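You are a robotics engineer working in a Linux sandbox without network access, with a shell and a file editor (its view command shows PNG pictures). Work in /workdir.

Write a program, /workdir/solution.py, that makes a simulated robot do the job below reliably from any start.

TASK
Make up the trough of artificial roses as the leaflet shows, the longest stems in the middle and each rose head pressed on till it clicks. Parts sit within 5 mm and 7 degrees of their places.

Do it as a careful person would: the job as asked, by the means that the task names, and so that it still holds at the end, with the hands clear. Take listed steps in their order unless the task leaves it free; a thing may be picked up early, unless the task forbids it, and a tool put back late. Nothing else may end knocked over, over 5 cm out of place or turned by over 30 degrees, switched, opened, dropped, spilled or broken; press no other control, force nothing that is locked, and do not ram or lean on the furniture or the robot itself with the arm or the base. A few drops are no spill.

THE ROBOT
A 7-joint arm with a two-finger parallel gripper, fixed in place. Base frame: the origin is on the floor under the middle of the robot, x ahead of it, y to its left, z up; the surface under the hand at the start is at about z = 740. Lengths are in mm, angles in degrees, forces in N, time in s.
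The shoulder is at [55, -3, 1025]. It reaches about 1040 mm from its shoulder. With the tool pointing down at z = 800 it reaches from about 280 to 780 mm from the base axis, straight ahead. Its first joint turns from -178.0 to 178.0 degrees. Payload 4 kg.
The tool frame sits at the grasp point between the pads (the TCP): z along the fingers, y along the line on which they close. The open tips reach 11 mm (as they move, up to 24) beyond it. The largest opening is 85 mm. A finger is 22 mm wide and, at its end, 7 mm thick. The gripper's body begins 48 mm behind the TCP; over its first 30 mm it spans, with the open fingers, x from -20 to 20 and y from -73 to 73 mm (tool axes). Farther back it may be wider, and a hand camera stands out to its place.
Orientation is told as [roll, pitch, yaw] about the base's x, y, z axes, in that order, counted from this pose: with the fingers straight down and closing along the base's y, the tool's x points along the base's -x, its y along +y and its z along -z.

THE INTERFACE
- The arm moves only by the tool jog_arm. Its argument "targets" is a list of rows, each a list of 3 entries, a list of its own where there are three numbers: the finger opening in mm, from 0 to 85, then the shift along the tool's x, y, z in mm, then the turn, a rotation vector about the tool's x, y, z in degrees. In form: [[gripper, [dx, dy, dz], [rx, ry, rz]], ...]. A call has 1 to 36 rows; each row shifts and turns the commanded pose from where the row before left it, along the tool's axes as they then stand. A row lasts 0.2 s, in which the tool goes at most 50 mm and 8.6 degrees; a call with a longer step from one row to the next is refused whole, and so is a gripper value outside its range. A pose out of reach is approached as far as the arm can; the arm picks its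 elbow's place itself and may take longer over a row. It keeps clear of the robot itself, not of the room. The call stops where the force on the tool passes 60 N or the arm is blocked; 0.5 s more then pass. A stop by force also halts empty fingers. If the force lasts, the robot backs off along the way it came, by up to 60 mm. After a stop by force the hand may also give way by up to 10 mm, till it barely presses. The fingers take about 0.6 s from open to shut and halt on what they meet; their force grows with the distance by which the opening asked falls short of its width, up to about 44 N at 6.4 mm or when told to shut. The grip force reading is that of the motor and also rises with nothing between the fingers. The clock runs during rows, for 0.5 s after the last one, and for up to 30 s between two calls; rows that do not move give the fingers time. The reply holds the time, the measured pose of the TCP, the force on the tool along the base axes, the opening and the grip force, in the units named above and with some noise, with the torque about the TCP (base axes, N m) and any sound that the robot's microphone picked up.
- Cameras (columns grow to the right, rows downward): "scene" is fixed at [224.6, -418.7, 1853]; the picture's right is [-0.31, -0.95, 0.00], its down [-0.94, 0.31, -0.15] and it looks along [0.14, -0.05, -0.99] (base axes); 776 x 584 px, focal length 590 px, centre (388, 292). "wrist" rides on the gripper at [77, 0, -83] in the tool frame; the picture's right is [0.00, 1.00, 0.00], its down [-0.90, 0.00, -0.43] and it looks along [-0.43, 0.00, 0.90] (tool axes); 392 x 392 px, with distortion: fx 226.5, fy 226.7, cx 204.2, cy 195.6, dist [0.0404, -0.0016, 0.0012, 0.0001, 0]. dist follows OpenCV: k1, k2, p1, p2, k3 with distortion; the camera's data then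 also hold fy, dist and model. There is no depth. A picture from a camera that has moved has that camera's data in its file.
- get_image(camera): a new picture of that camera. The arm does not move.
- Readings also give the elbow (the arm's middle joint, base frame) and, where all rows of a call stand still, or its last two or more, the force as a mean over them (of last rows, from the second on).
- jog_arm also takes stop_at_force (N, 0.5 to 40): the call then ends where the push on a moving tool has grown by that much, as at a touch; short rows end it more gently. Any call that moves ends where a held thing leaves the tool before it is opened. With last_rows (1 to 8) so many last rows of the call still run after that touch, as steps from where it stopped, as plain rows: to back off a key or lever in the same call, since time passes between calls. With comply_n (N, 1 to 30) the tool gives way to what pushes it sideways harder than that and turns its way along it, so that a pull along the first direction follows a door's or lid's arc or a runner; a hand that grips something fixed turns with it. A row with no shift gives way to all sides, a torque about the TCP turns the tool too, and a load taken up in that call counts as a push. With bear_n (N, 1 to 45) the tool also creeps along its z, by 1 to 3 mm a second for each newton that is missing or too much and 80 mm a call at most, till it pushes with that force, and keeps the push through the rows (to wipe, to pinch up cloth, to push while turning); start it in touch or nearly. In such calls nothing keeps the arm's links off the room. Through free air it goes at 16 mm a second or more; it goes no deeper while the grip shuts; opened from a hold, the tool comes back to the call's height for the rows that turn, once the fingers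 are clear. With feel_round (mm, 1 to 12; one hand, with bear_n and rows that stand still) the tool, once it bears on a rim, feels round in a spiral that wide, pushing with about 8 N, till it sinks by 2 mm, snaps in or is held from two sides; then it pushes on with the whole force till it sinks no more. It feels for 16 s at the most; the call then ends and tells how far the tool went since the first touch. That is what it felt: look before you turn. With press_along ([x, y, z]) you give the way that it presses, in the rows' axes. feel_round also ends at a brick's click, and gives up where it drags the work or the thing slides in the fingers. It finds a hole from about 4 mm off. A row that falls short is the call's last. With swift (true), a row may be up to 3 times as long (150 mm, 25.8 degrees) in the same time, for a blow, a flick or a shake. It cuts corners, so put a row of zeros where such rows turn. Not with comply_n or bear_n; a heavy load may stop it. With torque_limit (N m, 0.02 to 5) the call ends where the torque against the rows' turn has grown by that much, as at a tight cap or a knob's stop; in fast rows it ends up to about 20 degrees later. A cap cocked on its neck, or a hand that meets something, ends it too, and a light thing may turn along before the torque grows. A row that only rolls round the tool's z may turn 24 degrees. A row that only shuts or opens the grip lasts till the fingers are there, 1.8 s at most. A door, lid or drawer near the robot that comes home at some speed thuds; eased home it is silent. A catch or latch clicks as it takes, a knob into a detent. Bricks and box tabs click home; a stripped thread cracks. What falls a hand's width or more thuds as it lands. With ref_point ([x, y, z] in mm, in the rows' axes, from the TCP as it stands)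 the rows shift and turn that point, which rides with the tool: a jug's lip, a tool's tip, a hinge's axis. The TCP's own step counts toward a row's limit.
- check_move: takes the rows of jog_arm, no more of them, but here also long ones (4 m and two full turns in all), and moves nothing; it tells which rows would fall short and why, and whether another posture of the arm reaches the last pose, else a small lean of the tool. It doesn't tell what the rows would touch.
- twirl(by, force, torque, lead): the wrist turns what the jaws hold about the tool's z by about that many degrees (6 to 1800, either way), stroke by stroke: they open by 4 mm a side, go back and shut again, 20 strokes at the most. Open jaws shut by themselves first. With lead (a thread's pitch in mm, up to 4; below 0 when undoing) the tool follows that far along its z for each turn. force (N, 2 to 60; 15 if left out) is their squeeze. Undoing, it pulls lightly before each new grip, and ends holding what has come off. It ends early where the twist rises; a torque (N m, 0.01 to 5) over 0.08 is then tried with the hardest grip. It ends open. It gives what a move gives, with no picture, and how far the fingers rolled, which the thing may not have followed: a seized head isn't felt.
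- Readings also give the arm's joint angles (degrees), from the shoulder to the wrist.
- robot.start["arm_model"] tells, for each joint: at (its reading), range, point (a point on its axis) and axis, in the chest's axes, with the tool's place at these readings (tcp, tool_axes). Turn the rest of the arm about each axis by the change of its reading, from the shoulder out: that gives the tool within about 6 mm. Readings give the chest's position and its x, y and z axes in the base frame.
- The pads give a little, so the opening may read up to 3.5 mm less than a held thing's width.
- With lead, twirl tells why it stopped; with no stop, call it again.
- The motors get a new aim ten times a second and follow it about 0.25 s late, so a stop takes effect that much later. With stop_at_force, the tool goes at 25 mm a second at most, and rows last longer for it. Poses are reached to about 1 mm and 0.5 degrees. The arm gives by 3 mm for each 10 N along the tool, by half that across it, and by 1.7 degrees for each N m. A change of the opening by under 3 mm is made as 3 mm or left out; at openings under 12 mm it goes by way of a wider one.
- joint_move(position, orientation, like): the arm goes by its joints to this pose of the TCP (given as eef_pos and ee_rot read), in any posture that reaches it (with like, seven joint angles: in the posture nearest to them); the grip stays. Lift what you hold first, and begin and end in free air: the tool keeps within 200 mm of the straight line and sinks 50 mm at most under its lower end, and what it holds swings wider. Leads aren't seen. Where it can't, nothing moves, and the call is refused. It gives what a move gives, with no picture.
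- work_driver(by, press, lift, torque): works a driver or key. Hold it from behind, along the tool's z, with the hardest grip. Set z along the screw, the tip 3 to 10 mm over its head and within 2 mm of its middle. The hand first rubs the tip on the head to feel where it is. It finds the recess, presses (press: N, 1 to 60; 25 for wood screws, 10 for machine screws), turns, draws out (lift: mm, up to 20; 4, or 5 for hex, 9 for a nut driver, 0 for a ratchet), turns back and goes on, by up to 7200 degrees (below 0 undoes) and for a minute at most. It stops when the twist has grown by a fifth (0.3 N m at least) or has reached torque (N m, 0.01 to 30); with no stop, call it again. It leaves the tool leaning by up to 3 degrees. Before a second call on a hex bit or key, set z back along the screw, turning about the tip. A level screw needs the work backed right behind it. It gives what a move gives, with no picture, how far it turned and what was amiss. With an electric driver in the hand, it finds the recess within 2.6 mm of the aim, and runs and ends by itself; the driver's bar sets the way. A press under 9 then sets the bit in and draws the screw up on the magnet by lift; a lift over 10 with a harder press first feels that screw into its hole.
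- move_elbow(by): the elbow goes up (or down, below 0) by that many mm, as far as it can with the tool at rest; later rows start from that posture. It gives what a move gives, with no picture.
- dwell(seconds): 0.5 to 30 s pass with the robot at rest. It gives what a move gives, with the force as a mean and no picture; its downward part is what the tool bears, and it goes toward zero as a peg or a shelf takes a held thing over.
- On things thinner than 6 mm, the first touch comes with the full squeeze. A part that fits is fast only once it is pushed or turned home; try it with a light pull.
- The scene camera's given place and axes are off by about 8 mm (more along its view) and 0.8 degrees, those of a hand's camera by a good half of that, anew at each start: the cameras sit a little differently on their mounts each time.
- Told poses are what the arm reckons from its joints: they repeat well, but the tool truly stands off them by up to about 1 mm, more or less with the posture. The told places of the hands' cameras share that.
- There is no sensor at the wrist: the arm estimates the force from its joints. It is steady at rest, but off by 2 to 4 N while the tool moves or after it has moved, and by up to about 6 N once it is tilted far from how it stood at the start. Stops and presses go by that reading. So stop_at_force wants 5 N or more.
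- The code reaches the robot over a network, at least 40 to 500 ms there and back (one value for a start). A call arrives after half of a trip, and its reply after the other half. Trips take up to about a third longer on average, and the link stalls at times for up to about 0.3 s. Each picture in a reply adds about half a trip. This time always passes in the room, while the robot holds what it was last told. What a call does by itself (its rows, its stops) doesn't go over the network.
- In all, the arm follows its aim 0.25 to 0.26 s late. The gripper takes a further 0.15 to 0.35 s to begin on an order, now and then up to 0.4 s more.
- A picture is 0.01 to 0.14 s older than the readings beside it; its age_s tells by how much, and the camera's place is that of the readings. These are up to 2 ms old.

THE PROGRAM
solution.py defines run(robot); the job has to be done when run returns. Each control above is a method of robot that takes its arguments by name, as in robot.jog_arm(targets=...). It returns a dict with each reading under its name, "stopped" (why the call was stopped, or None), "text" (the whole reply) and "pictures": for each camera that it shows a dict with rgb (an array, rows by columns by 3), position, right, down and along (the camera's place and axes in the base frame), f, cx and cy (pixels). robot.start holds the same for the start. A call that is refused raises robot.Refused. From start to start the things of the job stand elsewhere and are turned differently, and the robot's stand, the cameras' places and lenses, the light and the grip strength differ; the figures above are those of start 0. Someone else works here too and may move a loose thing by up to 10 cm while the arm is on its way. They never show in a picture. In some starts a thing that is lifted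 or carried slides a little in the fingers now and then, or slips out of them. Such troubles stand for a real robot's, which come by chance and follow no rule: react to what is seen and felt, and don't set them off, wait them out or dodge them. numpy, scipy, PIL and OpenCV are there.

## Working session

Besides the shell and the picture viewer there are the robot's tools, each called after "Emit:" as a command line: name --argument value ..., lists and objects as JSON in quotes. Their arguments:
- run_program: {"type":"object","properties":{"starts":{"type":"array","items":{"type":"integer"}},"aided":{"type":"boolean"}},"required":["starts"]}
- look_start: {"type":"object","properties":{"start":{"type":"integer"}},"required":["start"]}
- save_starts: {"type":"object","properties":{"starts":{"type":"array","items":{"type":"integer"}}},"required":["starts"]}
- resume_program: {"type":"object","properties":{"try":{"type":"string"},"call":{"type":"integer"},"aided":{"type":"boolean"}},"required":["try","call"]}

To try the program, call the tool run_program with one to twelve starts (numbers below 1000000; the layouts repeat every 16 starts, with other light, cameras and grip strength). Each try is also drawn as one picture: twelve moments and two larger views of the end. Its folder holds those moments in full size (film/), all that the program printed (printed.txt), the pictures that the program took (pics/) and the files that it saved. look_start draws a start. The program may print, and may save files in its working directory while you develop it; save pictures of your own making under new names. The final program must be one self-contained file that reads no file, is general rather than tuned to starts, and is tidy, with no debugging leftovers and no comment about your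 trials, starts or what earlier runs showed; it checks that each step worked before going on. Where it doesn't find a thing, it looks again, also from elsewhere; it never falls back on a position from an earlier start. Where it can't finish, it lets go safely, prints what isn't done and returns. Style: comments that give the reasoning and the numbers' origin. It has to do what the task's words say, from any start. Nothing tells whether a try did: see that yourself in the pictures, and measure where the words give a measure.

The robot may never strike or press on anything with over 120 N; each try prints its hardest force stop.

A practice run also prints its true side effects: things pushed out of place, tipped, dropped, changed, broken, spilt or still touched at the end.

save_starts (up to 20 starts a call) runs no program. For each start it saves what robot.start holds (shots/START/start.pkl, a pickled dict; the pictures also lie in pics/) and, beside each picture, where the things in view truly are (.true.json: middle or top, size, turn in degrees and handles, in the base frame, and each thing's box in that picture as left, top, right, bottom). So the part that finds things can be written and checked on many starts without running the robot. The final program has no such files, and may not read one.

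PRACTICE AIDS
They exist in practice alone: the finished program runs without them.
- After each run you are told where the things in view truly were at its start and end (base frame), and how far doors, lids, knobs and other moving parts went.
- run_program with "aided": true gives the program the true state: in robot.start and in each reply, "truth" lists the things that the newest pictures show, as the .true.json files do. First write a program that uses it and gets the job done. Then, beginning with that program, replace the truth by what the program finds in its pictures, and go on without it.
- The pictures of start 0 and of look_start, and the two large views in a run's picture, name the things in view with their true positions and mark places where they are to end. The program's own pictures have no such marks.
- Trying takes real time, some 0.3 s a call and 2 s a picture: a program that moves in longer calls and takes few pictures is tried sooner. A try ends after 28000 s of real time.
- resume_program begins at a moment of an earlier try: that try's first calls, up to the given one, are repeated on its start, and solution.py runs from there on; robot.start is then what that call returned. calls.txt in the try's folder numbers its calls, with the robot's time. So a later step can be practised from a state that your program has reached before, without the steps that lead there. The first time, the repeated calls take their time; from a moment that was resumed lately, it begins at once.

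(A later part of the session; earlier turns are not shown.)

```bash
cd /workdir && cat dev/parts/50_things.py
```

```text
# ---------------------------------------------------------------------------------------------
# The kit's parts: their measures, and how they are found in pictures
# ---------------------------------------------------------------------------------------------
def grip_at(point, spin, lean, beyond=0.0):
    """The tool's pose in a thing's frame, with the point between the fingers, beyond the TCP.

    The tool leans from the thing's z toward the side spin, and has the camera on that side.
    """
    side, cos, sin = heading(spin), np.cos(np.radians(lean)), np.sin(np.radians(lean))
    R = axes(-cos * UP - sin * side, cos * side - sin * UP)
    return Pose(point - beyond * R[:, 2], R)


def grips_across(thing, heights, leans, depths):
    """Grips and costs for a round thing that lies: from its upper side, with the tips that much beyond its axis."""
    upper = np.degrees(np.arctan2(*thing.pose.R[2, 1::-1]))
    return [(grip_at((0, 0, height), upper + roll, lean, finger_tip(thing.WIDTH) - depth),
             0.5 * abs(roll) + 4 * (max(depths) - depth))   # deeper is safer
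            for height in heights for lean in leans for roll in (0, -14, 14, -28, 28) for depth in depths]


def either_way(thing, grips):
    """The grips with the camera at either side, and upright ones preferred."""
    return [(grip.nudged((0, 0, 0, 0, 0, flip)), cost + 0.3 * angle(thing.pose.R @ grip.z, -UP))
            for grip, cost in grips for flip in (0, 180)]


class Trough:
    """Its pose is the middle of the rim, with x along it and y away from the robot."""

    LENGTH, WIDTH, HEIGHT, DEPTH = 324, 70, 46, 38
    BAYS = (-77.15, 77.15)                      # the bays' middles; each is 150.3 by 51.7
    GIVE = (20, 20, 10, 0.001, 0.001, 5)        # it stands level
    BLUR = 0.001
    name = "trough"

    def __init__(self, pose):
        self.pose, self.screens = pose, []

    def shapes(self):
        return [Box(self.pose.shifted(-self.HEIGHT / 2 * UP), (self.LENGTH, self.WIDTH, self.HEIGHT))]

    def edges(self, view, reach):
        """The rim is lighter in red than what lies beside it, inside and out."""
        outer = edge_points(rectangle(-162, 162, -35, 35, 0), 6)
        bays = [edge_points(rectangle(x - 75.15, x + 75.15, -25.85, 25.85, 0), 6) * [[[1]], [[1]], [[-1]]] for x in self.BAYS]
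        outline = np.concatenate([outer] + bays, axis=1)
        points = self.pose(outline[0])
        here, normal = view.normals(points, outline[1] @ self.pose.R.T, outline[2] @ self.pose.R.T)
        # A wall that shows as a narrow strip would blur into the edge above it.
        wall = np.sum((view.project(points - self.DEPTH * UP) - here) * normal, axis=-1)
        keep = (wall < 0.3) | (wall > 5) | (reach > 4)
        # So would the two edges of the divider, 4 thick, into each other from far off.
        keep &= (np.abs(outline[0, :, 0]) > 3) | (view.scale(points) > 1)
        keep &= ~hidden(points, view.pose.p, view.screens + self.screens)
        return [Edges(view, self.pose, view.rgb[..., 0], outline[:, keep], reach, 0.02)]

    def landmarks(self, bay):
        return self.pose([(self.BAYS[bay] + x, y, 0) for x in (-80, 0, 80) for y in (-30, 30)])

    def way_in(self, bay, end):
        """Poses that take a block into a bay, which leaves it under 1 mm of play, and down to the pose end.

        Tilted, it dips its lowest corner in, well clear of the walls, and draws that into the bay's
        corner by the divider. The trough is loose and gives way, which takes up 2 mm of error.
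        It then comes just off the walls, which would hold it by friction, and levels out.
        """
        out = np.sign(self.BAYS[bay])
        rest = self.pose.inverse() @ end
        corner = rest.p - Block.SIZE / 2 * (out, 1, 1)
        # The corner's distances from the two walls, its height over the rim, and how much of the tilt is left.
        stages = [(3.5, 3.5, 6, 1), (3.5, 3.5, -4.5, 1), (-1.7, -1.4, -4.5, 1), (-0.8, -0.8, -4.5, 1),
                  (-0.8, -0.8, -5.5, 0), (-0.8, -0.8, corner[2], 0)]
        return [self.pose @ Pose((corner[0] + out * x, corner[1] + y, z)).nudged((0, 0, 0, 9 * tilt, -4.5 * out * tilt, 0))
                @ rest.shifted(-corner) for x, y, z, tilt in stages]

    def refine(self, views):
        return fit(self, views, (9, 6, 4, 3, 2), (4, 4, 0.3, 0.001, 0.001, 1.5))

    @classmethod
    def find(cls, view, rim):
        """The trough if the picture shows all of it, and the middle of what clay colour it shows."""
        count, labels, stats, _ = cv2.connectedComponentsWithStats(np.uint8(view.mask("clay")))
        # Moss and leaves may cover most of its top.
        likely, glimpse = view.mask("clay") + 0.6 * view.mask("green"), None
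        for k in sorted(range(1, count), key=lambda k: -stats[k, cv2.CC_STAT_AREA])[:5]:
            points = view.on_level(np.argwhere(labels == k)[:, ::-1], rim - cls.HEIGHT / 4)
            middle, sides, _ = cv2.minAreaRect(np.float32(points[:, :2]))
            if len(points) < 150 or norm(middle) > 1000 or min(sides) > 2 * cls.WIDTH:
                continue
            if abs(max(sides) - cls.LENGTH) < 40:
                cells = grid(*[np.arange(-200, 201, 4)] * 2, [0])[:, :, 0] + (*middle, rim - cls.HEIGHT / 4)
                score, cell, yaw = best_rectangle(view.at(likely, view.project(cells)), (82, 19), 3, range(0, 180, 2))
                x = heading(yaw) * np.sign(np.cross(heading(yaw), cells[cell])[2])
                # Its long wall always shows, and tells best where the ends are.
                along = np.percentile((points - cells[cell]) @ x, (0.5, 99.5)).mean()
                pose = Pose(level(cells[cell]) + along * x + rim * UP, axes(UP, x))
                if score > 0.4 and view.shows(view.project(pose(rectangle(-170, 170, -35, 35, 0)))).all():
                    return cls(pose), None
            if glimpse is None:
                glimpse = np.array([*middle, rim])
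        return None, glimpse


def find_board(views, ground):
    """The kit's board, 660 by 340 by 9: a dark rectangle on the light table, near the pose ground."""
    cells = ground(grid(np.arange(-600, 600, 4), np.arange(-400, 400, 4), [9]))[:, :, 0]
    looks = [view.at(np.where(view.unmasked() & ~grown(view.mask("any"), 1), view.rgb[..., 1], np.nan),
                     view.project(cells), np.nan) for view in views]
    light = np.ma.median(np.ma.masked_invalid(looks), axis=0).filled(0.55)
    _, cell, yaw = best_rectangle(np.clip(0.55 - light, -0.15, 0.15), (165, 85), 3, np.arange(-30, 31, 1.0))
    return Box(Pose(cells[cell] - 4.5 * UP, ground.R @ turn(UP, yaw)), (660, 340, 9))


def find_racks(views, board):
    """The two wooden bars on the board, 28 by 200 by 28, in which the stems come."""
    cells = board.pose(grid(np.arange(-340, 340, 2), np.arange(-180, 180, 2), [4.5 + 28]))[:, :, 0]
    verdicts = Witnesses(views, "wood").verdicts(cells)
    wood, racks = np.where((verdicts < 0).any(axis=0), -1, (verdicts > 0).mean(axis=0)), []
    for _ in range(2):
        _, cell, _ = best_rectangle(wood, (15, 101), 5, [0])
        racks.append(Box(Pose(cells[cell] - 14 * UP, board.pose.R), (30, 202, 28)))
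        wood[racks[-1].distance(cells) < 12] = -1
    return racks


class Block:
    """A moss block. Its pose is its middle, with x along it and z out of the face with the holes."""

    SIZE = np.array([149.0, 50.0, 50.0])
    HOLES, HOLE_DEPTH = (-51.0, 0.0, 51.0), 34
    GIVE = (20, 20, 20, 5, 5, 10)
    BLUR = 0.001
    PIVOTS = (0, -7, 7, -14, 14, -21, 21)       # how it may have turned between the pads
    WIDTH, OPENINGS = 50, (72, 60)              # between the pads, and on the way there
    LOOK = (250, (20, 35))                      # the distance and tilts from which it shows best
    name = "moss block"

    def __init__(self, pose):
        self.pose, self.screens = pose, []

    def shapes(self):
        return [Box(self.pose, self.SIZE)]

    def balls(self):
        """Balls that cover it, in its own frame."""
        places = grid(np.linspace(-68.5, 68.5, 10), (-19, 0, 19), (-19, 0, 19)).reshape(-1, 3)
        return np.c_[places, np.full(len(places), 6)]

    def edges(self, view, reach):
        """From far off, its outline in the colour mask; from close by, its faces' rims."""
        eye, half, rows = self.pose.local(view.pose.p), self.SIZE / 2, []
        faces = np.vstack([np.eye(3), -np.eye(3)])
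        upper, fine = faces[np.argmax(faces @ self.pose.R[2])], reach <= 3
        for near, far in itertools.product(faces, faces):
            along = np.cross(near, far)
            if not along.any() or (eye - half * near) @ near <= 0:
                continue
            # Between two faces in view only the rim of the lit upper one shows well.
            if (eye - half * far) @ far > 0 and not (fine and np.array_equal(near, upper)):
                continue
            end = half @ np.abs(along) - 3
            points = half * (near + far) + np.linspace(-end, end, int(end / 2.5))[:, None] * along
            # A face that shows as a narrow strip would blur its two edges together.
            here, normal = view.normals(self.pose(points), self.pose.R @ along, self.pose.R @ far)
            side, face = (np.sum((view.project(self.pose(points - 2 * half * way)) - here) * normal, axis=-1)
                          for way in (near, far))
            crisp = ((side < 0.3) | (side > 5) | (view.scale(self.pose(points)) > 2)) & (face < -5)
            rows += [[point, along, far] for point in points[crisp | (not fine)]]
        outline = np.moveaxis(np.reshape(rows, (-1, 3, 3)), 1, 0)
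        outline = outline[:, ~hidden(self.pose(outline[0]), view.pose.p, view.screens + self.screens)]
        image = view.greenness.clip(0) if fine else np.float32(view.mask("moss"))
        return [Edges(view, self.pose, image, outline, reach, 0.006)]

    def landmarks(self):
        return self.pose([(x, 0, 25) for x in self.HOLES])

    def corners(self):
        return self.pose(rectangle(-74, 74, -25, 25, 25))

    tips = corners                              # what has to show well while it is held

    def refine(self, views):
        return fit(self, views, (8, 6, 4, 3, 3, 2), self.GIVE)

    def grips(self):
        """Grips and their costs. The tips reach 17 down its sides; in a bay it stands 12 proud."""
        return [(grip_at((x, 0, 29), spin, lean), 0.5 * abs(x) + 1.5 * abs(lean))
                for x in (0, -15, 15, -30, 30, -50, 50) for spin in (0, 180) for lean in (0, -10, 10, -20, 20, -30)]

    def holds(self):
        """Grips that do for shifting it: aslant for more reach, or so shallow that they pass over the rim."""
        shallow = [(grip_at((x, 0, 25), spin, 0, finger_tip(self.WIDTH) - depth), 0.5 * abs(x) + 200 / depth)
                   for x in (0, -30, 30, -60, 60) for spin in (0, 180) for depth in (8, 3)]
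        return shallow + [(grip.nudged((0, 0, 0, slant, 0, 0)), cost + 3 * abs(slant))
                          for grip, cost in self.grips() for slant in (0, -5, 5, -10, 10, -15, 15)]

    def lying(self):
        """Its axes when it lies by itself on a level top."""
        return axes(UP, self.pose.x)

    def face_holes(self, views):
        """Turns its frame about x so that z leaves the face that shows the three dark holes."""
        ring = np.array([11 * heading(a) for a in range(0, 360, 45)])
        mouths = np.array([(x, 0, 25) for x in self.HOLES])
        scores = []
        for quarter in range(4):
            pose, dark = self.pose.nudged((0, 0, 0, 90 * quarter, 0, 0)), []
            for view in views:
                if angle(view.pose.p - pose(mouths[1]), pose.z) < 62:
                    inside, beside = view.project(pose(mouths)), view.project(pose(mouths[:, None] + ring))
                    ratio = view.sample(view.rgb[..., 1], inside) / np.median(view.sample(view.rgb[..., 1], beside), axis=1)
                    dark += list(1 - ratio[view.shows(inside)])
            # A face that no picture shows has them if no other does, most likely the lowest.
            scores.append(np.median(dark) if len(dark) > 1 else 0.12 - 0.02 * pose.z[2])
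        self.pose = self.pose.nudged((0, 0, 0, 90 * np.argmax(scores), 0, 0))

    @classmethod
    def find(cls, views, ground, height, known):
        """The blocks near the pose ground, with their middles at about that height, outside the known shapes."""
        cells = ground(grid(np.arange(-640, 640, 4), np.arange(-400, 500, 4), [height + 15]))[:, :, 0]
        moss, blocks = Witnesses(views, "moss").presence(cells) > 0, []
        for _ in range(4):
            for shape in known + [block.shapes()[0] for block in blocks]:
                moss &= shape.distance(cells) > 5
            score, cell, yaw = best_rectangle(moss, cls.SIZE[:2] / 4, 3, range(0, 180, 5))
            if score < 0.35:
                break
            block = cls(Pose(cells[cell] - 15 * UP, ground.R @ turn(UP, yaw)))
            block.screens = known
            moss &= block.shapes()[0].distance(cells) > 8
            fit(block, views, (12, 10, 8, 6, 4, 3), cls.GIVE)
            block.face_holes(views)
            if fit(block, views, (3, 3, 2), cls.GIVE) > 0.4 and all(norm(block.pose.p - other.pose.p) > 40 for other in blocks):
                blocks.append(block)
        return blocks


class Stem:
    """Its pose is its foot, with z along it and x toward one of the three leaves."""

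    NAMES = {125: "short stem", 155: "medium stem", 185: "long stem"}
    RADIUS, PIN = 3.5, 10                       # the pin on top is 10 long and 4.4 thick
    WIDTH, OPENINGS = 7, (34, 22)
    BLUR, PIVOTS = 1, (0,)
    LOOK = (270, (35, 48, 60))

    def __init__(self, pose, length):
        self.pose, self.length, self.screens = pose, length, []
        self.name = self.NAMES[length]

    @property
    def top(self):
        return self.pose((0, 0, self.length))

    @staticmethod
    def rib(radius, spin):
        """A point on a leaf's middle rib: they leave the shaft 52 above the foot and end 23 out."""
        return radius * heading(spin) + (50 + 1.52 * radius) * UP

    def shapes(self):
        leaves = [Rod(self.pose(self.rib(8, a)), self.pose(self.rib(19, a)), 7) for a in (0, 120, 240)]
        return [Rod(self.pose((0, 0, self.RADIUS)), self.top - 2 * self.pose.z, self.RADIUS)] + leaves

    def balls(self):
        shaft = [(0, 0, z, self.RADIUS) for z in np.arange(self.RADIUS, self.length - 2, 7)]
        return np.array(shaft + [(*self.rib(r, a), 7) for r in (8, 13, 18) for a in (0, 120, 240)])

    def edges(self, view, reach):
        """Both sides of the bare shaft, and its two ends, where no other green lies behind them."""
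        sight = unit(self.pose.local(view.pose.p) - self.length / 2 * UP)
        side = unit(np.cross(sight, UP))
        ahead = np.cross(side, sight)
        heights = np.r_[np.arange(5, 49, 4), np.arange(90, self.length - self.PIN - 1, 4)]
        rows = [[z * UP + s * self.RADIUS * side, UP, s * side] for z in heights for s in (-1, 1)]
        rows += [[2.7 * (UP - ahead), side, -ahead], [(self.length - 2.4) * UP + 2 * ahead, side, ahead]] * 3
        outline = np.moveaxis(np.array(rows), 1, 0)
        points = self.pose(outline[0])
        here, normal = view.normals(points, outline[1] @ self.pose.R.T, outline[2] @ self.pose.R.T)
        bare = ~view.at(view.mask("green"), here + (reach + 2) * normal, True)
        bare &= ~hidden(points, view.pose.p, view.screens + self.screens + self.shapes()[1:])
        return [Edges(view, self.pose, view.greenness, outline[:, bare], reach, 0.006)]

    @classmethod
    def along(cls, witnesses, line, hole_floor):
        """The stem that best explains the pictures along the z of the pose line, and its score in mm.

        The shaft counts by its length where it is seen, and against where it is not. The leaves
        tell which end is the foot. An upright stem has its foot hidden, at hole_floor(place).
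        """
        heights, spins = np.arange(-240, 241, 2.0), np.arange(0, 120, 8)
        blade = np.array([cls.rib(r, 0) + w * half * EY for r, half in ((6, 6), (10, 9), (14, 9), (18, 6), (22, 1))
                          for w in (-1, 0, 1)])
        blades = np.array([np.vstack([blade @ turn(UP, spin + a).T for a in (0, 120, 240)]) for spin in spins])
        places = line(heights[:, None] * UP)
        shaft = np.r_[0, np.cumsum(2 * witnesses.presence(places) - 0.2)]
        guesses = []
        for way, length in itertools.product((1, -1), cls.NAMES):
            scores = way * (shaft[np.clip(np.arange(len(heights)) + way * (length // 2), 0, len(heights))] - shaft[:-1])
            if abs(line.z[2]) > 0.9:
                scores -= 500 * ((way * line.z[2] < 0) | (np.abs(places[:, 2] - hole_floor(line.p)) > 2))
            guesses += [(scores[k], line.nudged((0, 0, heights[k], 90 - 90 * way, 0, 0)), length)
                        for k in np.argsort(-scores)[:12]]
        best = (None, -np.inf)
        for score, pose, length in guesses:
            if score > max(guess[0] for guess in guesses) - 40:
                leaves = 80 * witnesses.support(pose(blades)).mean(axis=1) - 40
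                if score + leaves.max() > best[1]:
                    best = (cls(pose @ Pose(R=turn(UP, spins[leaves.argmax()])), length), score + leaves.max())
        if abs(line.z[2]) > 0.9:
            best[0].pose.p[2] = hole_floor(line.p)
        return best

    def landmarks(self):
        return self.pose([(0, 0, z) for z in (40, 100, self.length - 5)])

    def tips(self):
        return self.pose([(x, y, 0) for x, y in ((-6, 0), (6, 0), (0, -6), (0, 6))])

    def grips(self):
        """Grips on the bare shaft over the leaves, and their costs."""
        if self.pose.z[2] > 0.9:
            # A slight lean lets the camera see the foot past the leaves.
            return [(grip_at((0, 0, self.length - 14), spin, lean), abs(lean - 15))
                    for spin in range(0, 360, 15) for lean in (0, 15, 30)]
        # A lying stem is met halfway: the tool leans as much now as it will when the stem stands.
        grips = [(grip, cost + 0.6 * abs(angle(grip.z, -UP) - 45))
                 for grip, cost in grips_across(self, np.arange(self.length - 14, 95, -10), (32, 45, 58, 70), (13, 9, 5))]
        # The foot has to show in the picture, which reaches 41 degrees from its middle.
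        return [(grip, cost) for grip, cost in grips if angle(-(grip @ NOMINAL_MOUNT).p, (grip @ NOMINAL_MOUNT).z) < 36]

    def holds(self):
        """Grips that do for shifting it: under the leaves too."""
        heights = np.r_[24, 37, np.arange(self.length - 14, 95, -20)]
        return either_way(self, grips_across(self, heights, (55, 72, 90, 108, 125), (13, 9, 5)))

    def lying(self):
        """Its axes when it lies on two leaves and an end: the foot, or for a long stem the heavier top."""
        upper = max((heading(a) for a in (0, 120, 240)), key=lambda leaf: self.pose.R[2] @ leaf)
        z = unit(level(self.pose.z)) + (-0.11 if self.length > 160 else 0.15) * UP
        return axes(z, UP) @ axes(UP, upper).T

    def refine(self, views, reaches=(6, 4, 3, 2, 2)):
        """Fits it to the pictures; an upright one keeps its height, which its hole gives."""
        return fit(self, views, reaches, (8, 8, 0.3 if self.pose.z[2] > 0.9 else 8, 6, 6, 0.001))

    @staticmethod
    def traces(witnesses, table, solids):
        """Points outside the solids at which the pictures agree on a stem's green."""
        points = []
        for view in witnesses.views:
            rays = view.rays(np.argwhere(view.mask("stem"))[::2, ::-1])
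            tried = (view.pose.p + rays[:, None] * np.arange(90, 750, 2.5)[:, None]).reshape(-1, 3)
            tried = tried[(tried[:, 2] > table - 5) & (tried[:, 2] < table + 240)]
            points.append(tried[witnesses.presence(tried) > 0])
        points = 2.0 * np.unique(np.rint(np.vstack(points) / 2), axis=0)
        return points[distance(solids, points) > 5]

    @classmethod
    def find(cls, views, table, hole_floor, solids, known, rng):
        """The stems other than the known ones, and green points left over; solids are the other things."""
        witnesses = Witnesses(views, "stem")
        points = cls.traces(witnesses, table, solids)
        stems, misses = list(known), 0
        while misses < 5:
            for stem in stems:
                witnesses.explain(stem.pose(stem.balls()[:, :3]), 1.3 * stem.balls()[:, 3])
            points = points[witnesses.presence(points, 3) > 0]
            if len(points) < 20:
                break
            line = first = longest_line(points, rng)
            for reaches in ((5, 4, 3), (3, 2)):
                stem, score = cls.along(witnesses, line, hole_floor)
                stem.screens = solids + shapes_of(stems)
                agreed = stem.refine(views, reaches)
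                line = stem.pose.nudged((0, 0, stem.length / 2, 0, 0, 0))
            if score > 0.45 * stem.length and agreed > 0.55:
                stems.append(stem)
            else:
                misses += 1
                points = points[Rod(first((0, 0, -90)), first((0, 0, 90)), 3).distance(points) > 0]
        return stems[len(known):], points


def longest_line(points, rng):
    """A pose whose z runs through the points for as long as can be, with its origin amid them."""
    best = (0, Pose(points[0]))
    sample = points[rng.permutation(len(points))[:2500]]
    for a in sample[rng.integers(len(sample), size=60)]:
        near = sample[norm(sample - a) < 190] - a
        ends = near[norm(near) > 45]
        if len(ends) == 0:
            continue
        ways = unit(ends[rng.integers(len(ends), size=40)])
        along = ways @ near.T
        on_line = np.sum(near ** 2, axis=1) - along ** 2 < 3 ** 2
        filled = np.zeros((len(ways), 80), bool)
        filled[np.nonzero(on_line)[0], np.int32(along[on_line] / 5 + 40)] = True
        # The best unbroken stretch: a gap takes twice its length off.
        total = np.cumsum(np.where(filled, 1, -2), axis=1)
        stretch = (total - np.minimum.accumulate(total, axis=1)).max(axis=1)
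        k = stretch.argmax()
        if stretch[k] > best[0]:
            best = (stretch[k], Pose(a + np.median(along[k, on_line[k]]) * ways[k], axes(ways[k], UP)))
    return best[1]


class Head:
    """A rose head. Its pose is the mouth of its socket, with z toward the bloom."""

    HEIGHT, WIDTH, OPENINGS = 44, 44, (62, 54)
    BLUR, PIVOTS = 0.5, (0,)
    LOOK = (230, (56, 64))
    SOCKET = 11                                 # how much of a stem it takes in
    PEG = 16                                    # how high over the board it comes, on a peg 14 thick

    def __init__(self, pose, colour):
        self.pose, self.colour, self.screens = pose, colour, []
        self.name, self.on_peg = f"{colour} rose head", True

    def shapes(self):
        return [Drum(self.pose, 15, self.HEIGHT, self.WIDTH / 2 + 0.5), Drum(self.pose, 0, 15, 7)]

    def balls(self):
        bloom = [(*(14 * heading(a) + z * UP), 8.5) for a in range(0, 360, 30) for z in (24, 36)]
        return np.array(bloom + [(0, 0, 6, 6.5), (0, 0, 16, 9), (0, 0, 35, 9)])

    def edges(self, view, reach):
        """The outline of the green calyx and of the peg under it: both have less blue than the board."""
        sight = unit(self.pose.local(view.pose.p))
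        side = unit(np.cross(sight, UP))
        # The bloom hides what lies above the line that grazes it, 21 out and 24 up.
        highest = min(10, 22 - 21 * sight[2] / max(norm(level(sight)), 0.01))
        rows = [[z * UP + s * (7 if z < 0 else 6 + 0.06 * z) * side, UP, s * side]
                for z in np.arange(-14 if self.on_peg else 1, highest, 2) for s in (-1, 1) if z != 0]
        if not self.on_peg:
            rim = [turn(UP, a) @ unit(level(sight)) * np.sign(sight[2]) for a in range(-45, 46, 15)]
            rows += [[5.3 * out + 0.8 * UP, np.cross(UP, out), out - UP] for out in rim]
        outline = np.moveaxis(np.reshape(rows, (-1, 3, 3)), 1, 0)
        points = self.pose(outline[0])
        here, normal = view.normals(points, outline[1] @ self.pose.R.T, outline[2] @ self.pose.R.T)
        bare = ~view.at(view.mask("any" if self.on_peg else "green"), here + (reach + 3) * normal, True)
        bare &= ~hidden(points, view.pose.p, view.screens + self.screens)
        image = view.rgb[..., 1] - view.rgb[..., 2] if self.on_peg else view.greenness.clip(0)
        return [Edges(view, self.pose, image, outline[:, bare], reach, 0.006)]

    def landmarks(self):
        return self.pose([(0, 0, z) for z in (-12, -4, 4)])

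    def tips(self):
        return self.pose([(x, y, 0) for x, y in ((-9, 0), (9, 0), (0, -9), (0, 9))])

    def refine(self, views):
        return fit(self, views, (8, 6, 4, 3, 2), (8, 8, 0.001, 0.001, 0.001, 0.001))

    def grips(self):
        """Grips and their costs. The lean lets the camera see the calyx under the bloom."""
        if self.pose.z[2] > 0.9:
            return [(grip_at((0, 0, 32), spin, lean, 5), abs(lean - 25)) for spin in range(0, 360, 15) for lean in (18, 25)]
        return [(grip, cost + 0.5 * angle(grip.z, -UP)) for grip, cost in grips_across(self, [32], (25, 35, 45, 55), (16, 12, 8))]

    def holds(self):
        """Grips that do for shifting it."""
        if self.pose.z[2] > 0.9:
            return [(grip_at((0, 0, 32), spin, lean, 5), lean / 3) for spin in range(0, 360, 15) for lean in (0, 20, 40)]
        return either_way(self, grips_across(self, [33], range(40, 141, 20), (16, 10, 5)))

    def lying(self):
        """Its axes at rest on a level top, where it stands or lies just as it is put down."""
        return self.pose.R

    @staticmethod
    def colour_of(colours):
        return next((name for name in ("pink", "yellow") if np.mean(colours == name) > 0.3), "white")

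    @classmethod
    def find(cls, points, colours, board_top):
        """Heads among relief points that nothing else explains: lumps of their size that stand alone."""
        heads, left = [], np.ones(len(points), bool)
        cells = np.unique(np.rint(points / 4), axis=0, return_index=True)[1]
        while left[cells].any():
            spots = points[cells[left[cells]]]
            crowd = cKDTree(spots).query_ball_point(spots, 26, return_length=True)
            if crowd.max() < 45:
                break
            middle = spots[crowd.argmax()]
            for _ in range(4):
                lump = spots[norm(spots - middle) < 34]
                middle = np.r_[cv2.minEnclosingCircle(np.float32(lump[:, :2]))[0], np.median(lump[:, 2])]
            apart = norm(level(points - middle))
            inside = (apart < 20) & (np.abs(points[:, 2] - middle[2]) < 25)
            left &= (apart > 34) & (norm(points - spots[crowd.argmax()]) > 5)
            if inside.sum() > 20 and np.count_nonzero(np.abs(apart[cells] - 40) < 6) < 0.25 * len(lump):
                heads.append(cls(Pose((*middle[:2], board_top + cls.PEG)), cls.colour_of(colours[inside])))
        return heads
```

```bash
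cd /workdir && cat dev/parts/55_scene.py; cat dev/debug.py
```

```text
# ---------------------------------------------------------------------------------------------
# What stands where
# ---------------------------------------------------------------------------------------------
TABLE = 740.0                                   # the first guess; the trough's rim then tells
# The leaflet's picture, along the trough: the stem in each hole, and the head on that stem.
STEMS = ("short stem", "medium stem", "long stem", "long stem", "medium stem", "short stem")
HEADS = tuple(f"{colour} rose head" for colour in ("yellow", "pink", "white", "white", "pink", "yellow"))
KIT = (Block.name,) * 2 + STEMS + HEADS


class Scene:
    """The model of the table, and the looks that keep it true."""

    def __init__(self, arm, eye):
        self.arm, self.eye = arm, eye
        self.table, self.board, self.trough, self.known = TABLE, None, None, False
        self.fixed, self.clutter, self.berth = [], [], []
        self.loose = []                         # parts that still lie about
        self.blocks, self.stems, self.heads = {}, {}, {}    # parts in their places, by bay or hole

    @property
    def placed(self):
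        return [*self.blocks.values(), *self.stems.values(), *self.heads.values()]

    def shapes(self, *without):
        things = [thing for thing in [self.trough] + self.loose + self.placed if thing not in without]
        return self.fixed + self.clutter + shapes_of(things)

    def roomy(self):
        """The shapes for long moves: these also stay above all low things, seen or not."""
        return self.shapes() + self.berth + [Slab(self.floor)]

    @property
    def floor(self):
        return self.table + 60

    def missing(self, kind):
        """The names of the kit's parts of a kind that are neither loose nor placed."""
        names = [name for name in KIT if kind in name]
        for thing in self.loose + self.placed:
            if thing.name in names:
                names.remove(thing.name)
        return names

    def hole(self, number):
        """The bottom of a hole in the moss, counted along the trough."""
        return self.trough.pose((Trough.BAYS[number // 3] + Block.HOLES[number % 3], 0, 50 - Trough.DEPTH - Block.HOLE_DEPTH))

    def hole_floor(self, place):
        """The height of a standing stem's foot: in the moss, or else in a rack."""
        return self.table + (33 if np.all(np.abs(self.trough.pose.local(place)[:2]) < (162, 35)) else 13)

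    def lying_on(self, thing):
        """The loose parts that would be lifted along with this one."""
        def depth(lower, upper):
            balls = lower.balls()
            lifted = lower.pose(balls[:, :3]) + np.array([6, 12, 20])[:, None, None] * UP
            return np.maximum(balls[:, 3] - distance(upper.shapes(), lifted), 0).sum()

        return [other for other in self.loose if other is not thing and other.pose.z[2] < 0.9
                and depth(thing, other) > depth(other, thing) + 5]

    def resting_places(self, thing):
        """Poses in which a part could lie on the board, those with the most room round them first."""
        balls, others, places = thing.balls(), self.shapes(thing)[2:], []
        spots = self.board.pose(grid(np.arange(-240, 241, 30), np.arange(-140, 141, 20), [4.5]).reshape(-1, 1, 3))
        for yaw in range(0, 360, 30):
            R = turn(UP, yaw) @ thing.lying()
            body = balls[:, :3] @ R.T
            origins = spots - level(body.mean(axis=0)) + (1 - (body[:, 2] - balls[:, 3]).min()) * UP
            room = (distance(others, origins + body) - balls[:, 3]).min(axis=1)
            room[self.board.distance(level(origins + body) + self.board.pose.p[2] * UP).max(axis=1) > 0] = 0
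            for _ in range(3):
                k = room.argmax()
                places.append((room[k], Pose(origins[k, 0], R)))
                room[norm(spots[:, 0] - spots[k, 0]) < 50] = 0
        return [pose for room, pose in sorted(places, key=lambda place: -place[0]) if room > 10]

    # ---- single things
    def measure(self, thing, views, guess=None):
        """Fits a thing to the pictures, from its pose or from a guess. What stands in the trough moves with it."""
        before, thing.screens, thing.pose = thing.pose, self.shapes(thing), guess or thing.pose
        agreed = thing.refine(views)
        if agreed < 0.5:
            thing.pose = before
            raise Setback(f"the {thing.name} is not where it was")
        if thing is self.trough:
            for part in self.placed:
                part.pose = thing.pose @ before.inverse() @ part.pose
        return agreed

    def track_trough(self, bay, views):
        """Measures the trough in these pictures if they show the bay, and else looks at it."""
        marks = self.trough.landmarks(bay)
        if np.mean([view.shows(view.project(marks)) for view in views]) > 0.6:
            with contextlib.suppress(Setback):
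                return self.measure(self.trough, views)
        return self.measure(self.trough, self.eye.around(2, marks, 300, (15, 30), self.roomy(), screens=self.shapes(self.trough)))

    def inspect(self, thing, earlier=()):
        """Two more pictures of a thing from close by."""
        wishes = dict(screens=self.shapes(thing), axis=None if isinstance(thing, Block) else thing.pose.z)
        return self.eye.around(2, thing.landmarks(), *thing.LOOK, self.roomy(), earlier, **wishes)

    def confirm(self, thing):
        """Checks that a part is in its place, from elsewhere too if need be; else it no longer counts as placed."""
        views = []
        for _ in range(2):
            if self._shows_bloom(thing, views) if isinstance(thing, Head) else self._shows_part(thing, views):
                return
        self.forget(thing)
        raise Setback(f"the {thing.name} does not show in its place")

    def _shows_part(self, thing, views):
        views[:] = self.inspect(thing, views)
        with contextlib.suppress(Setback):
            self.measure(self.trough, views)
        trial = copy.copy(thing)
        trial.screens = self.shapes(thing)
        sits = trial.refine(views) > 0.45 and norm(trial.tips() - thing.tips()).max() < 4.5 and angle(trial.pose.z, UP) < 6
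        if sits and isinstance(thing, Stem):
            thing.pose = trial.pose             # it may lean in its hole
        return sits

    def _shows_bloom(self, head, views):
        views += self.eye.triple(head.pose((0, 0, 40)), 260, (0, 12), self.roomy() + [Slab(self.table + 290)], earlier=views)
        points, colours = relief(views[-3:])
        bloom = (head.shapes()[0].distance(points) < 3) & (colours != "green")
        return np.count_nonzero(bloom) > 150 and Head.colour_of(colours[bloom]) == head.colour

    def forget(self, thing):
        self.blocks, self.stems, self.heads = ({place: part for place, part in parts.items() if part is not thing}
                                               for parts in (self.blocks, self.stems, self.heads))

    # ---- the whole table
    def withdraw(self):
        """Takes the hand up and back, clear of everything."""
        arm = self.arm
        out = unit(level(arm.aim.p - arm.shoulder))
        for radius, height in itertools.product((480, 420, 540), (370, 410)):
            p = level(arm.shoulder) + radius * out + (self.table + height) * UP
            goal = Pose(p, arm.with_roll(p, -UP, np.clip(arm.roll(arm.aim.p, arm.aim.R), -140, 140)))
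            if arm.travel(goal, self.shapes() + self.berth if self.trough else [Slab(arm.aim.p[2] - 40)], must=False):
                return
        raise Setback("there is no way up")

    def _find_trough(self, high):
        """Looks over the table, ahead first and then farther to either side."""
        out = unit(level((self.trough.pose.p if self.trough else self.arm.aim.p) - self.arm.shoulder))
        for swing in (0, -40, 40, -80, 80, -20, 20, -120, 120):
            way = turn(UP, swing) @ out
            aim = level(self.arm.shoulder) + 580 * way + self.table * UP
            for _ in range(3):
                view = self.eye.look(aim, 520, (10, 20), high, toward=UP - 0.25 * way, roll=0 if swing else None)
                trough, aim = Trough.find(view, self.table + 55)
                if trough:
                    return trough, view
                if aim is None:
                    break
        raise Setback("the trough is not to be seen")

    def survey(self):
        """Finds everything anew, except the parts that are in their places."""
        self.withdraw()
        high = [Slab(self.table + 300)]         # nothing on the table is taller, the leaflet included
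        trough, first = self._find_trough(high)
        ground = Pose(level(trough.pose.p) + self.table * UP, trough.pose.R)
        # Right, middle and left, with the hand turned three ways for the calibration; never twice alike.
        toward = ground.R @ (0, -0.3, 1) + level(self.arm.rng.uniform(-0.15, 0.15, 3))
        triples = [self.eye.triple(ground((u, v, 0)), 500, (12, 22), high, toward=toward, roll=roll)
                   for u, v, roll in ((240, 90, 90), (0, 40, 0), (-240, 20, -90))]
        views = [first] + sum(triples, [])
        if self.trough is None:
            if self.eye.calibrate(views, trough) < 0.6:
                raise Setback("the camera could not be calibrated")
            self.trough, self.table = trough, trough.pose.p[2] - 55
        else:
            self.loose = []
            self.measure(self.trough, views, guess=trough.pose)
        ground = Pose(level(self.trough.pose.p) + self.table * UP, self.trough.pose.R)
        views = [first] + [triple[0] for triple in triples]
        self.board = board = find_board(views, ground)
        points, colours = map(np.concatenate, zip(*map(relief, triples)))
        self.fixed = [Slab(self.table), board]
        self._find_clutter(points[colours != "green"], [board])
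        low = [Slab(self.table + 205)] + self.berth + shapes_of(self.placed)
        self._find_blocks(views, ground, low)
        views += self._find_stems(views, ground, low)
        self.fixed += find_racks(views, board)
        self._find_clutter(points[colours != "green"], [board] + shapes_of(self.loose))
        self._find_heads(points, colours, ground, low)
        if self.missing(""):
            raise Setback(f"the pictures lack: {', '.join(self.missing(''))}")
        self.known = True

    def _find_clutter(self, points, known):
        """Whatever stands up beside the board and the other known shapes."""
        points = points[(points[:, 2] > self.table + 15) & (points[:, 2] < self.table + 300)]
        points = points[np.minimum(distance(known, points), self.board.distance(level(points) + self.table * UP)) > 14]
        points = 6.0 * np.unique(np.rint(points / 6), axis=0)
        # A surface gives a point some 20 neighbours; mismatches along a straight edge give few.
        core = points[cKDTree(points).query_ball_point(points, 16, return_length=True) > 12]
        points = points[Cloud(core, 14).distance(points) < 0]

        def columns(tops):
            return np.vstack([level(tops[tops[:, 2] > z]) + z * UP for z in np.arange(self.table, self.table + 300, 8)])

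        # The pictures don't show all of a tall thing, so long moves take it for 300 high.
        tall = level(points[points[:, 2] > self.table + 120]) + (self.table + 300) * UP
        self.clutter = [Cloud(np.vstack([points, columns(points)]), 4)]
        self.berth = [Cloud(columns(np.vstack([points, tall])), 20)]

    def _find_blocks(self, views, ground, low):
        """A block lies on the board or the table, unless it has dropped into or onto the trough."""
        views = list(views)
        for u in (-150, 150, 0, None):
            self.loose = []
            for height, others in ((30, [self.trough]), (42, []), (80, [])):
                if self.missing("block"):
                    self.loose += Block.find(views, ground, height, shapes_of(others + self.loose + self.placed))
            if not self.missing("block") or u is None:
                return
            views.append(self.eye.look(ground((u, 0, 0)), 450, (15, 30), low, views))

    def _find_stems(self, overview, ground, low):
        """Stems are thin, so they get pictures from closer by and from the side; gives those."""
        others, views = list(self.loose), []
        solids = shapes_of([self.trough, *others, *self.blocks.values(), *self.heads.values()])
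        traces = Stem.traces(Witnesses(overview, "stem"), self.table, solids)
        for hole, stem in self.stems.items():
            if hole not in self.heads and not np.any(Rod(stem.pose((0, 0, 60)), stem.top, 15).distance(traces) < 0):
                self.forget(stem)
        known = list(self.stems.values())
        traces = traces[distance(solids + shapes_of(known), traces) > 12]
        for count in (4, 2, 2, 2):
            if not self.missing("stem"):
                break
            traces = traces[distance(self.berth, traces) > 10]      # the leaflet has green in it, too
            aim = crowd_middle(traces, 230) if len(traces) > 20 else ground.p
            views = self.eye.around(count, aim, 380, (30, 42), low, views)
            found, traces = Stem.find(overview[2:] + views, self.table, self.hole_floor, solids, known, self.arm.rng)
            self.loose = others + found
        return views

    def _find_heads(self, points, colours, ground, low):
        """The overview tells roughly where the heads are; closer pictures show each of them."""
        others, known, found = list(self.loose), self.shapes()[2:], []

        def lumps(points, colours):
            keep = (np.abs(points[:, 2] - self.table - 75) < 50) & (colours != "green") & (norm(points - ground.p) < 700)
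            keep[keep] = distance(known, points[keep]) > 14
            return Head.find(points[keep], colours[keep], self.table + 9)

        rough = [head.pose.p for head in lumps(points, colours)] or [ground.p]
        for roll in (90, 0, -90):
            if not self.missing("head"):
                break
            for head in lumps(*relief(self.eye.triple(crowd_middle(rough, 200), 340, (0, 12), low, roll=roll))):
                if all(norm(head.pose.p - other.pose.p) > 35 for other in found):
                    found.append(head)
            self.loose = others + found


# ---- development hooks
import pickle, time, traceback, os
LOG = []; NOTES = []; _snap = Eye.snap; _run = run; TRUTH = {}; CALLS = [0]; TRACK = []
def note(*a):
    NOTES.append(f"[{CALLS[0]}|p{len(LOG) - 1}] " + " ".join(str(x) for x in a))
class Counted:
    def __init__(self, robot):
        self.robot, self.start, self.Refused = robot, robot.start, robot.Refused
    def __getattr__(self, name):
        def call(**kw):
            reply = getattr(self.robot, name)(**kw); CALLS[0] += 1
            TRACK.append((CALLS[0], name, reply.get('truth'), {k: reply.get(k) for k in ('clock', 'eef_pos', 'ee_rot', 'opening', 'force', 'grip_force', 'wrist_torque', 'joint angles')}))
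            if name == 'get_image': TRUTH['pic'] = reply
            elif reply['stopped'] or 'heard' in reply['text'] or name not in ('jog_arm', 'move_elbow'):
                note(name, reply['stopped'], np.round(reply['force']), reply['eef_pos'], reply['opening'], [l for l in reply['text'].splitlines() if l.startswith('heard')])
            return reply
        return call
def snap(self):
    view = _snap(self); reply = TRUTH['pic']
    LOG.append(dict(pic=reply["pictures"]["wrist"], reply={k: v for k, v in self.arm.reply.items() if k != 'pictures'},
                    truth=reply.get('truth'), fix=(self.fix.p, self.fix.R), grey=self.grey))
    view.n = len(LOG) - 1
    return view
Eye.snap = snap
def centre_of(th):
    return th.pose((0, 0, th.length / 2 if isinstance(th, Stem) else 22 if isinstance(th, Head) else -23 if isinstance(th, Trough) else 0))
def versus(th, truth=None):
    T = [t for t in truth or TRUTH.get('pic', {}).get('truth') or [] if th.name.split()[-1] in t['name']]
    if not T: return f"{th.name} {centre_of(th).round(1)} t{angle(th.pose.z, UP):.1f}"
    t = min(T, key=lambda t: norm(centre_of(th) - t['centre']))
    return f"{th.name}{'' if th.name in t['name'] else '!!' + t['name']} err{(centre_of(th) - t['centre']).round(1)} t{angle(th.pose.z, UP):.1f}/{t['tilt']}"
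def state(things):
    return [(type(t).__name__, t.pose.p, t.pose.R, getattr(t, 'length', getattr(t, 'colour', None))) for t in things]
FITS = []
_measure = Scene.measure
def measure(self, thing, views, *a, **k):
    before = thing.pose
    FITS.append(dict(views=[v.n for v in views], before=state([thing]), scene=state([self.trough] + self.loose + self.placed)))
    try:
        q = _measure(self, thing, views, *a, **k)
    except Setback:
        note('measure FAILED', len(FITS) - 1, [v.n for v in views], versus(thing)); raise
    FITS[-1]['after'] = state([thing])
    note('measure', len(FITS) - 1, [v.n for v in views], versus(thing), f'q{q:.2f} moved {norm(thing.pose.p - before.p):.1f}')
    return q
Scene.measure = measure
_survey = Scene.survey
def survey(self):
    try:
        _survey(self)
    finally:
        surveyed(self)
def surveyed(self):
    if not self.clutter: return
    truth = {(t['name'], *t['centre']): t for l in LOG[-25:] for t in l['truth'] or []}
    note('survey table', round(self.table, 1), 'missing', self.missing(''), *['\n    ' + versus(t, list(truth.values())) for t in [self.trough] + self.loose])
    FITS.append(dict(survey=state([self.trough] + self.loose + self.placed), clutter=self.clutter[0].points, fixed=[(b.pose.p, b.pose.R, b.half) for b in self.fixed[1:]]))
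Scene.survey = survey
_gauge = Hand.gauge
def gauge(self, view, *a):
    before = self.in_hand
    FITS.append(dict(views=[view.n], in_hand=(before.p, before.R), held=state([self.held]), scene=state([self.scene.trough] + self.scene.loose + self.scene.placed)))
    q = _gauge(self, view, *a)
    d = self.in_hand @ before.inverse()
    note('gauge', len(FITS) - 1, versus(self.held), f'q{q:.2f}', 'tip moved', (self.in_hand.p - before.p).round(1), Pose().turn_to(d).round(1))
    return q
Hand.gauge = gauge
_lower = Hand.lower
def lower(self, end, *a, **k):
    left = _lower(self, end, *a, **k); note('lower left', round(left, 1), 'force', self.arm.force.round(1)); return left
Hand.lower = lower
_choose = Hand.choose_grip
def choose_grip(self, thing, grips, ends, pose=None):
    t = time.process_time(); r = _choose(self, thing, grips, ends, pose)
    if pose is None: note('grip', thing.name, np.round(r[0]), r[1] and (r[1].p.round(), round(angle(r[1].z, -UP))), r[2:], f'{time.process_time() - t:.1f}s')
    return r
Hand.choose_grip = choose_grip
def checkpoint(name):
    inner = getattr(Job, name)
    def step(self, place):
        sc = self.scene
        note('=====', name, place, 'clock', self.arm.reply['clock'])
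        SAVES[CALLS[0]] = dict(step=(name, place), table=sc.table, trough=state([sc.trough]), loose=state(sc.loose), fix=(self.eye.fix.p, self.eye.fix.R), grey=self.eye.grey,
            placed=[{k: state([v])[0] for k, v in d.items()} for d in (sc.blocks, sc.stems, sc.heads)], clutter=sc.clutter[0].points, berth=sc.berth[0].points,
            fixed=[(b.pose.p, b.pose.R, b.half) for b in sc.fixed[1:]], opening=self.arm.opening)
        return inner(self, place)
    step.__name__ = name
    setattr(Job, name, step)
_confirm = Scene._shows_part
def confirm(self, thing, views, *a, **k):
    t = copy.copy(thing); q = _confirm(self, thing, views); t.screens = self.shapes(thing)
    note('confirm', [v.n for v in views], versus(thing), q, 'q%.2f' % t.refine(views), 'off %.1f' % norm(t.tips() - thing.tips()).max()); return q
Scene._shows_part = confirm
_bloom = Scene._shows_bloom
def bloom(self, head, views):
    q = _bloom(self, head, views); points, colours = relief(views[-3:]); b = (head.shapes()[0].distance(points) < 3)
    note('bloom', [v.n for v in views], versus(head), q, b.sum(), dict(zip(*[x.tolist() for x in np.unique(colours[b], return_counts=True)]))); return q
Scene._shows_bloom = bloom
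_print = print
def print(*a):
    note('PRINT', *a); _print(*a)
def thing_of(s):
    k, p, R, x = s; P = Pose(p, R)
    return Trough(P) if k == 'Trough' else Block(P) if k == 'Block' else Stem(P, x) if k == 'Stem' else Head(P, x)
def resumed(robot):
    name, call = open('/workdir/dev/resume.txt').read().split()
    old = pickle.load(open(f'/workdir/runs/{name}/log.pkl', 'rb')); S = old['saves'][int(call)]
    robot.start = {**old['start'], **robot.start, 'arm_model': old['start']['arm_model']}; CALLS[0] = int(call)
    job = Job(robot); sc = job.scene
    job.eye.fix, job.eye.grey = Pose(*S['fix']), S['grey']; job.arm.mount = NOMINAL_MOUNT @ job.eye.fix; job.arm.opening = S['opening']
    sc.table, sc.trough, sc.loose, sc.known = S['table'], thing_of(S['trough'][0]), [thing_of(x) for x in S['loose']], True
    sc.blocks, sc.stems, sc.heads = [{k: thing_of(v) for k, v in d.items()} for d in S['placed']]
    sc.clutter, sc.berth = [Cloud(S['clutter'], 4)], [Cloud(S['berth'], 20)]
    sc.fixed = [Slab(sc.table)] + [Box(Pose(p, R), 2 * h) for p, R, h in S['fixed']]; sc.board = sc.fixed[1]
    if os.path.exists('/workdir/dev/trial.py'):
        exec(open('/workdir/dev/trial.py').read(), globals() | dict(job=job))
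    else:
        job.work()
SAVES = {}
for _n in ('seat_block', 'plant_stem', 'press_head'): checkpoint(_n)
def run(robot):
    t = time.process_time(); w = time.time()
    try:
        robot = Counted(robot)
        resumed(robot) if robot.start['clock'] > 0 else _run(robot)
    except Exception:
        print('CRASH', traceback.format_exc()[-420:])
    pickle.dump(dict(log=LOG, start=robot.start, fits=FITS, saves=SAVES, track=TRACK), open('log.pkl', 'wb'))
    open('notes.txt', 'w').write('\n'.join(NOTES) + '\n')
    print('pics', len(LOG), 'calls', CALLS[0], 'cpu', round(time.process_time() - t), 'wall', round(time.time() - w), 'clock', LOG and LOG[-1]['reply']['clock'])
```

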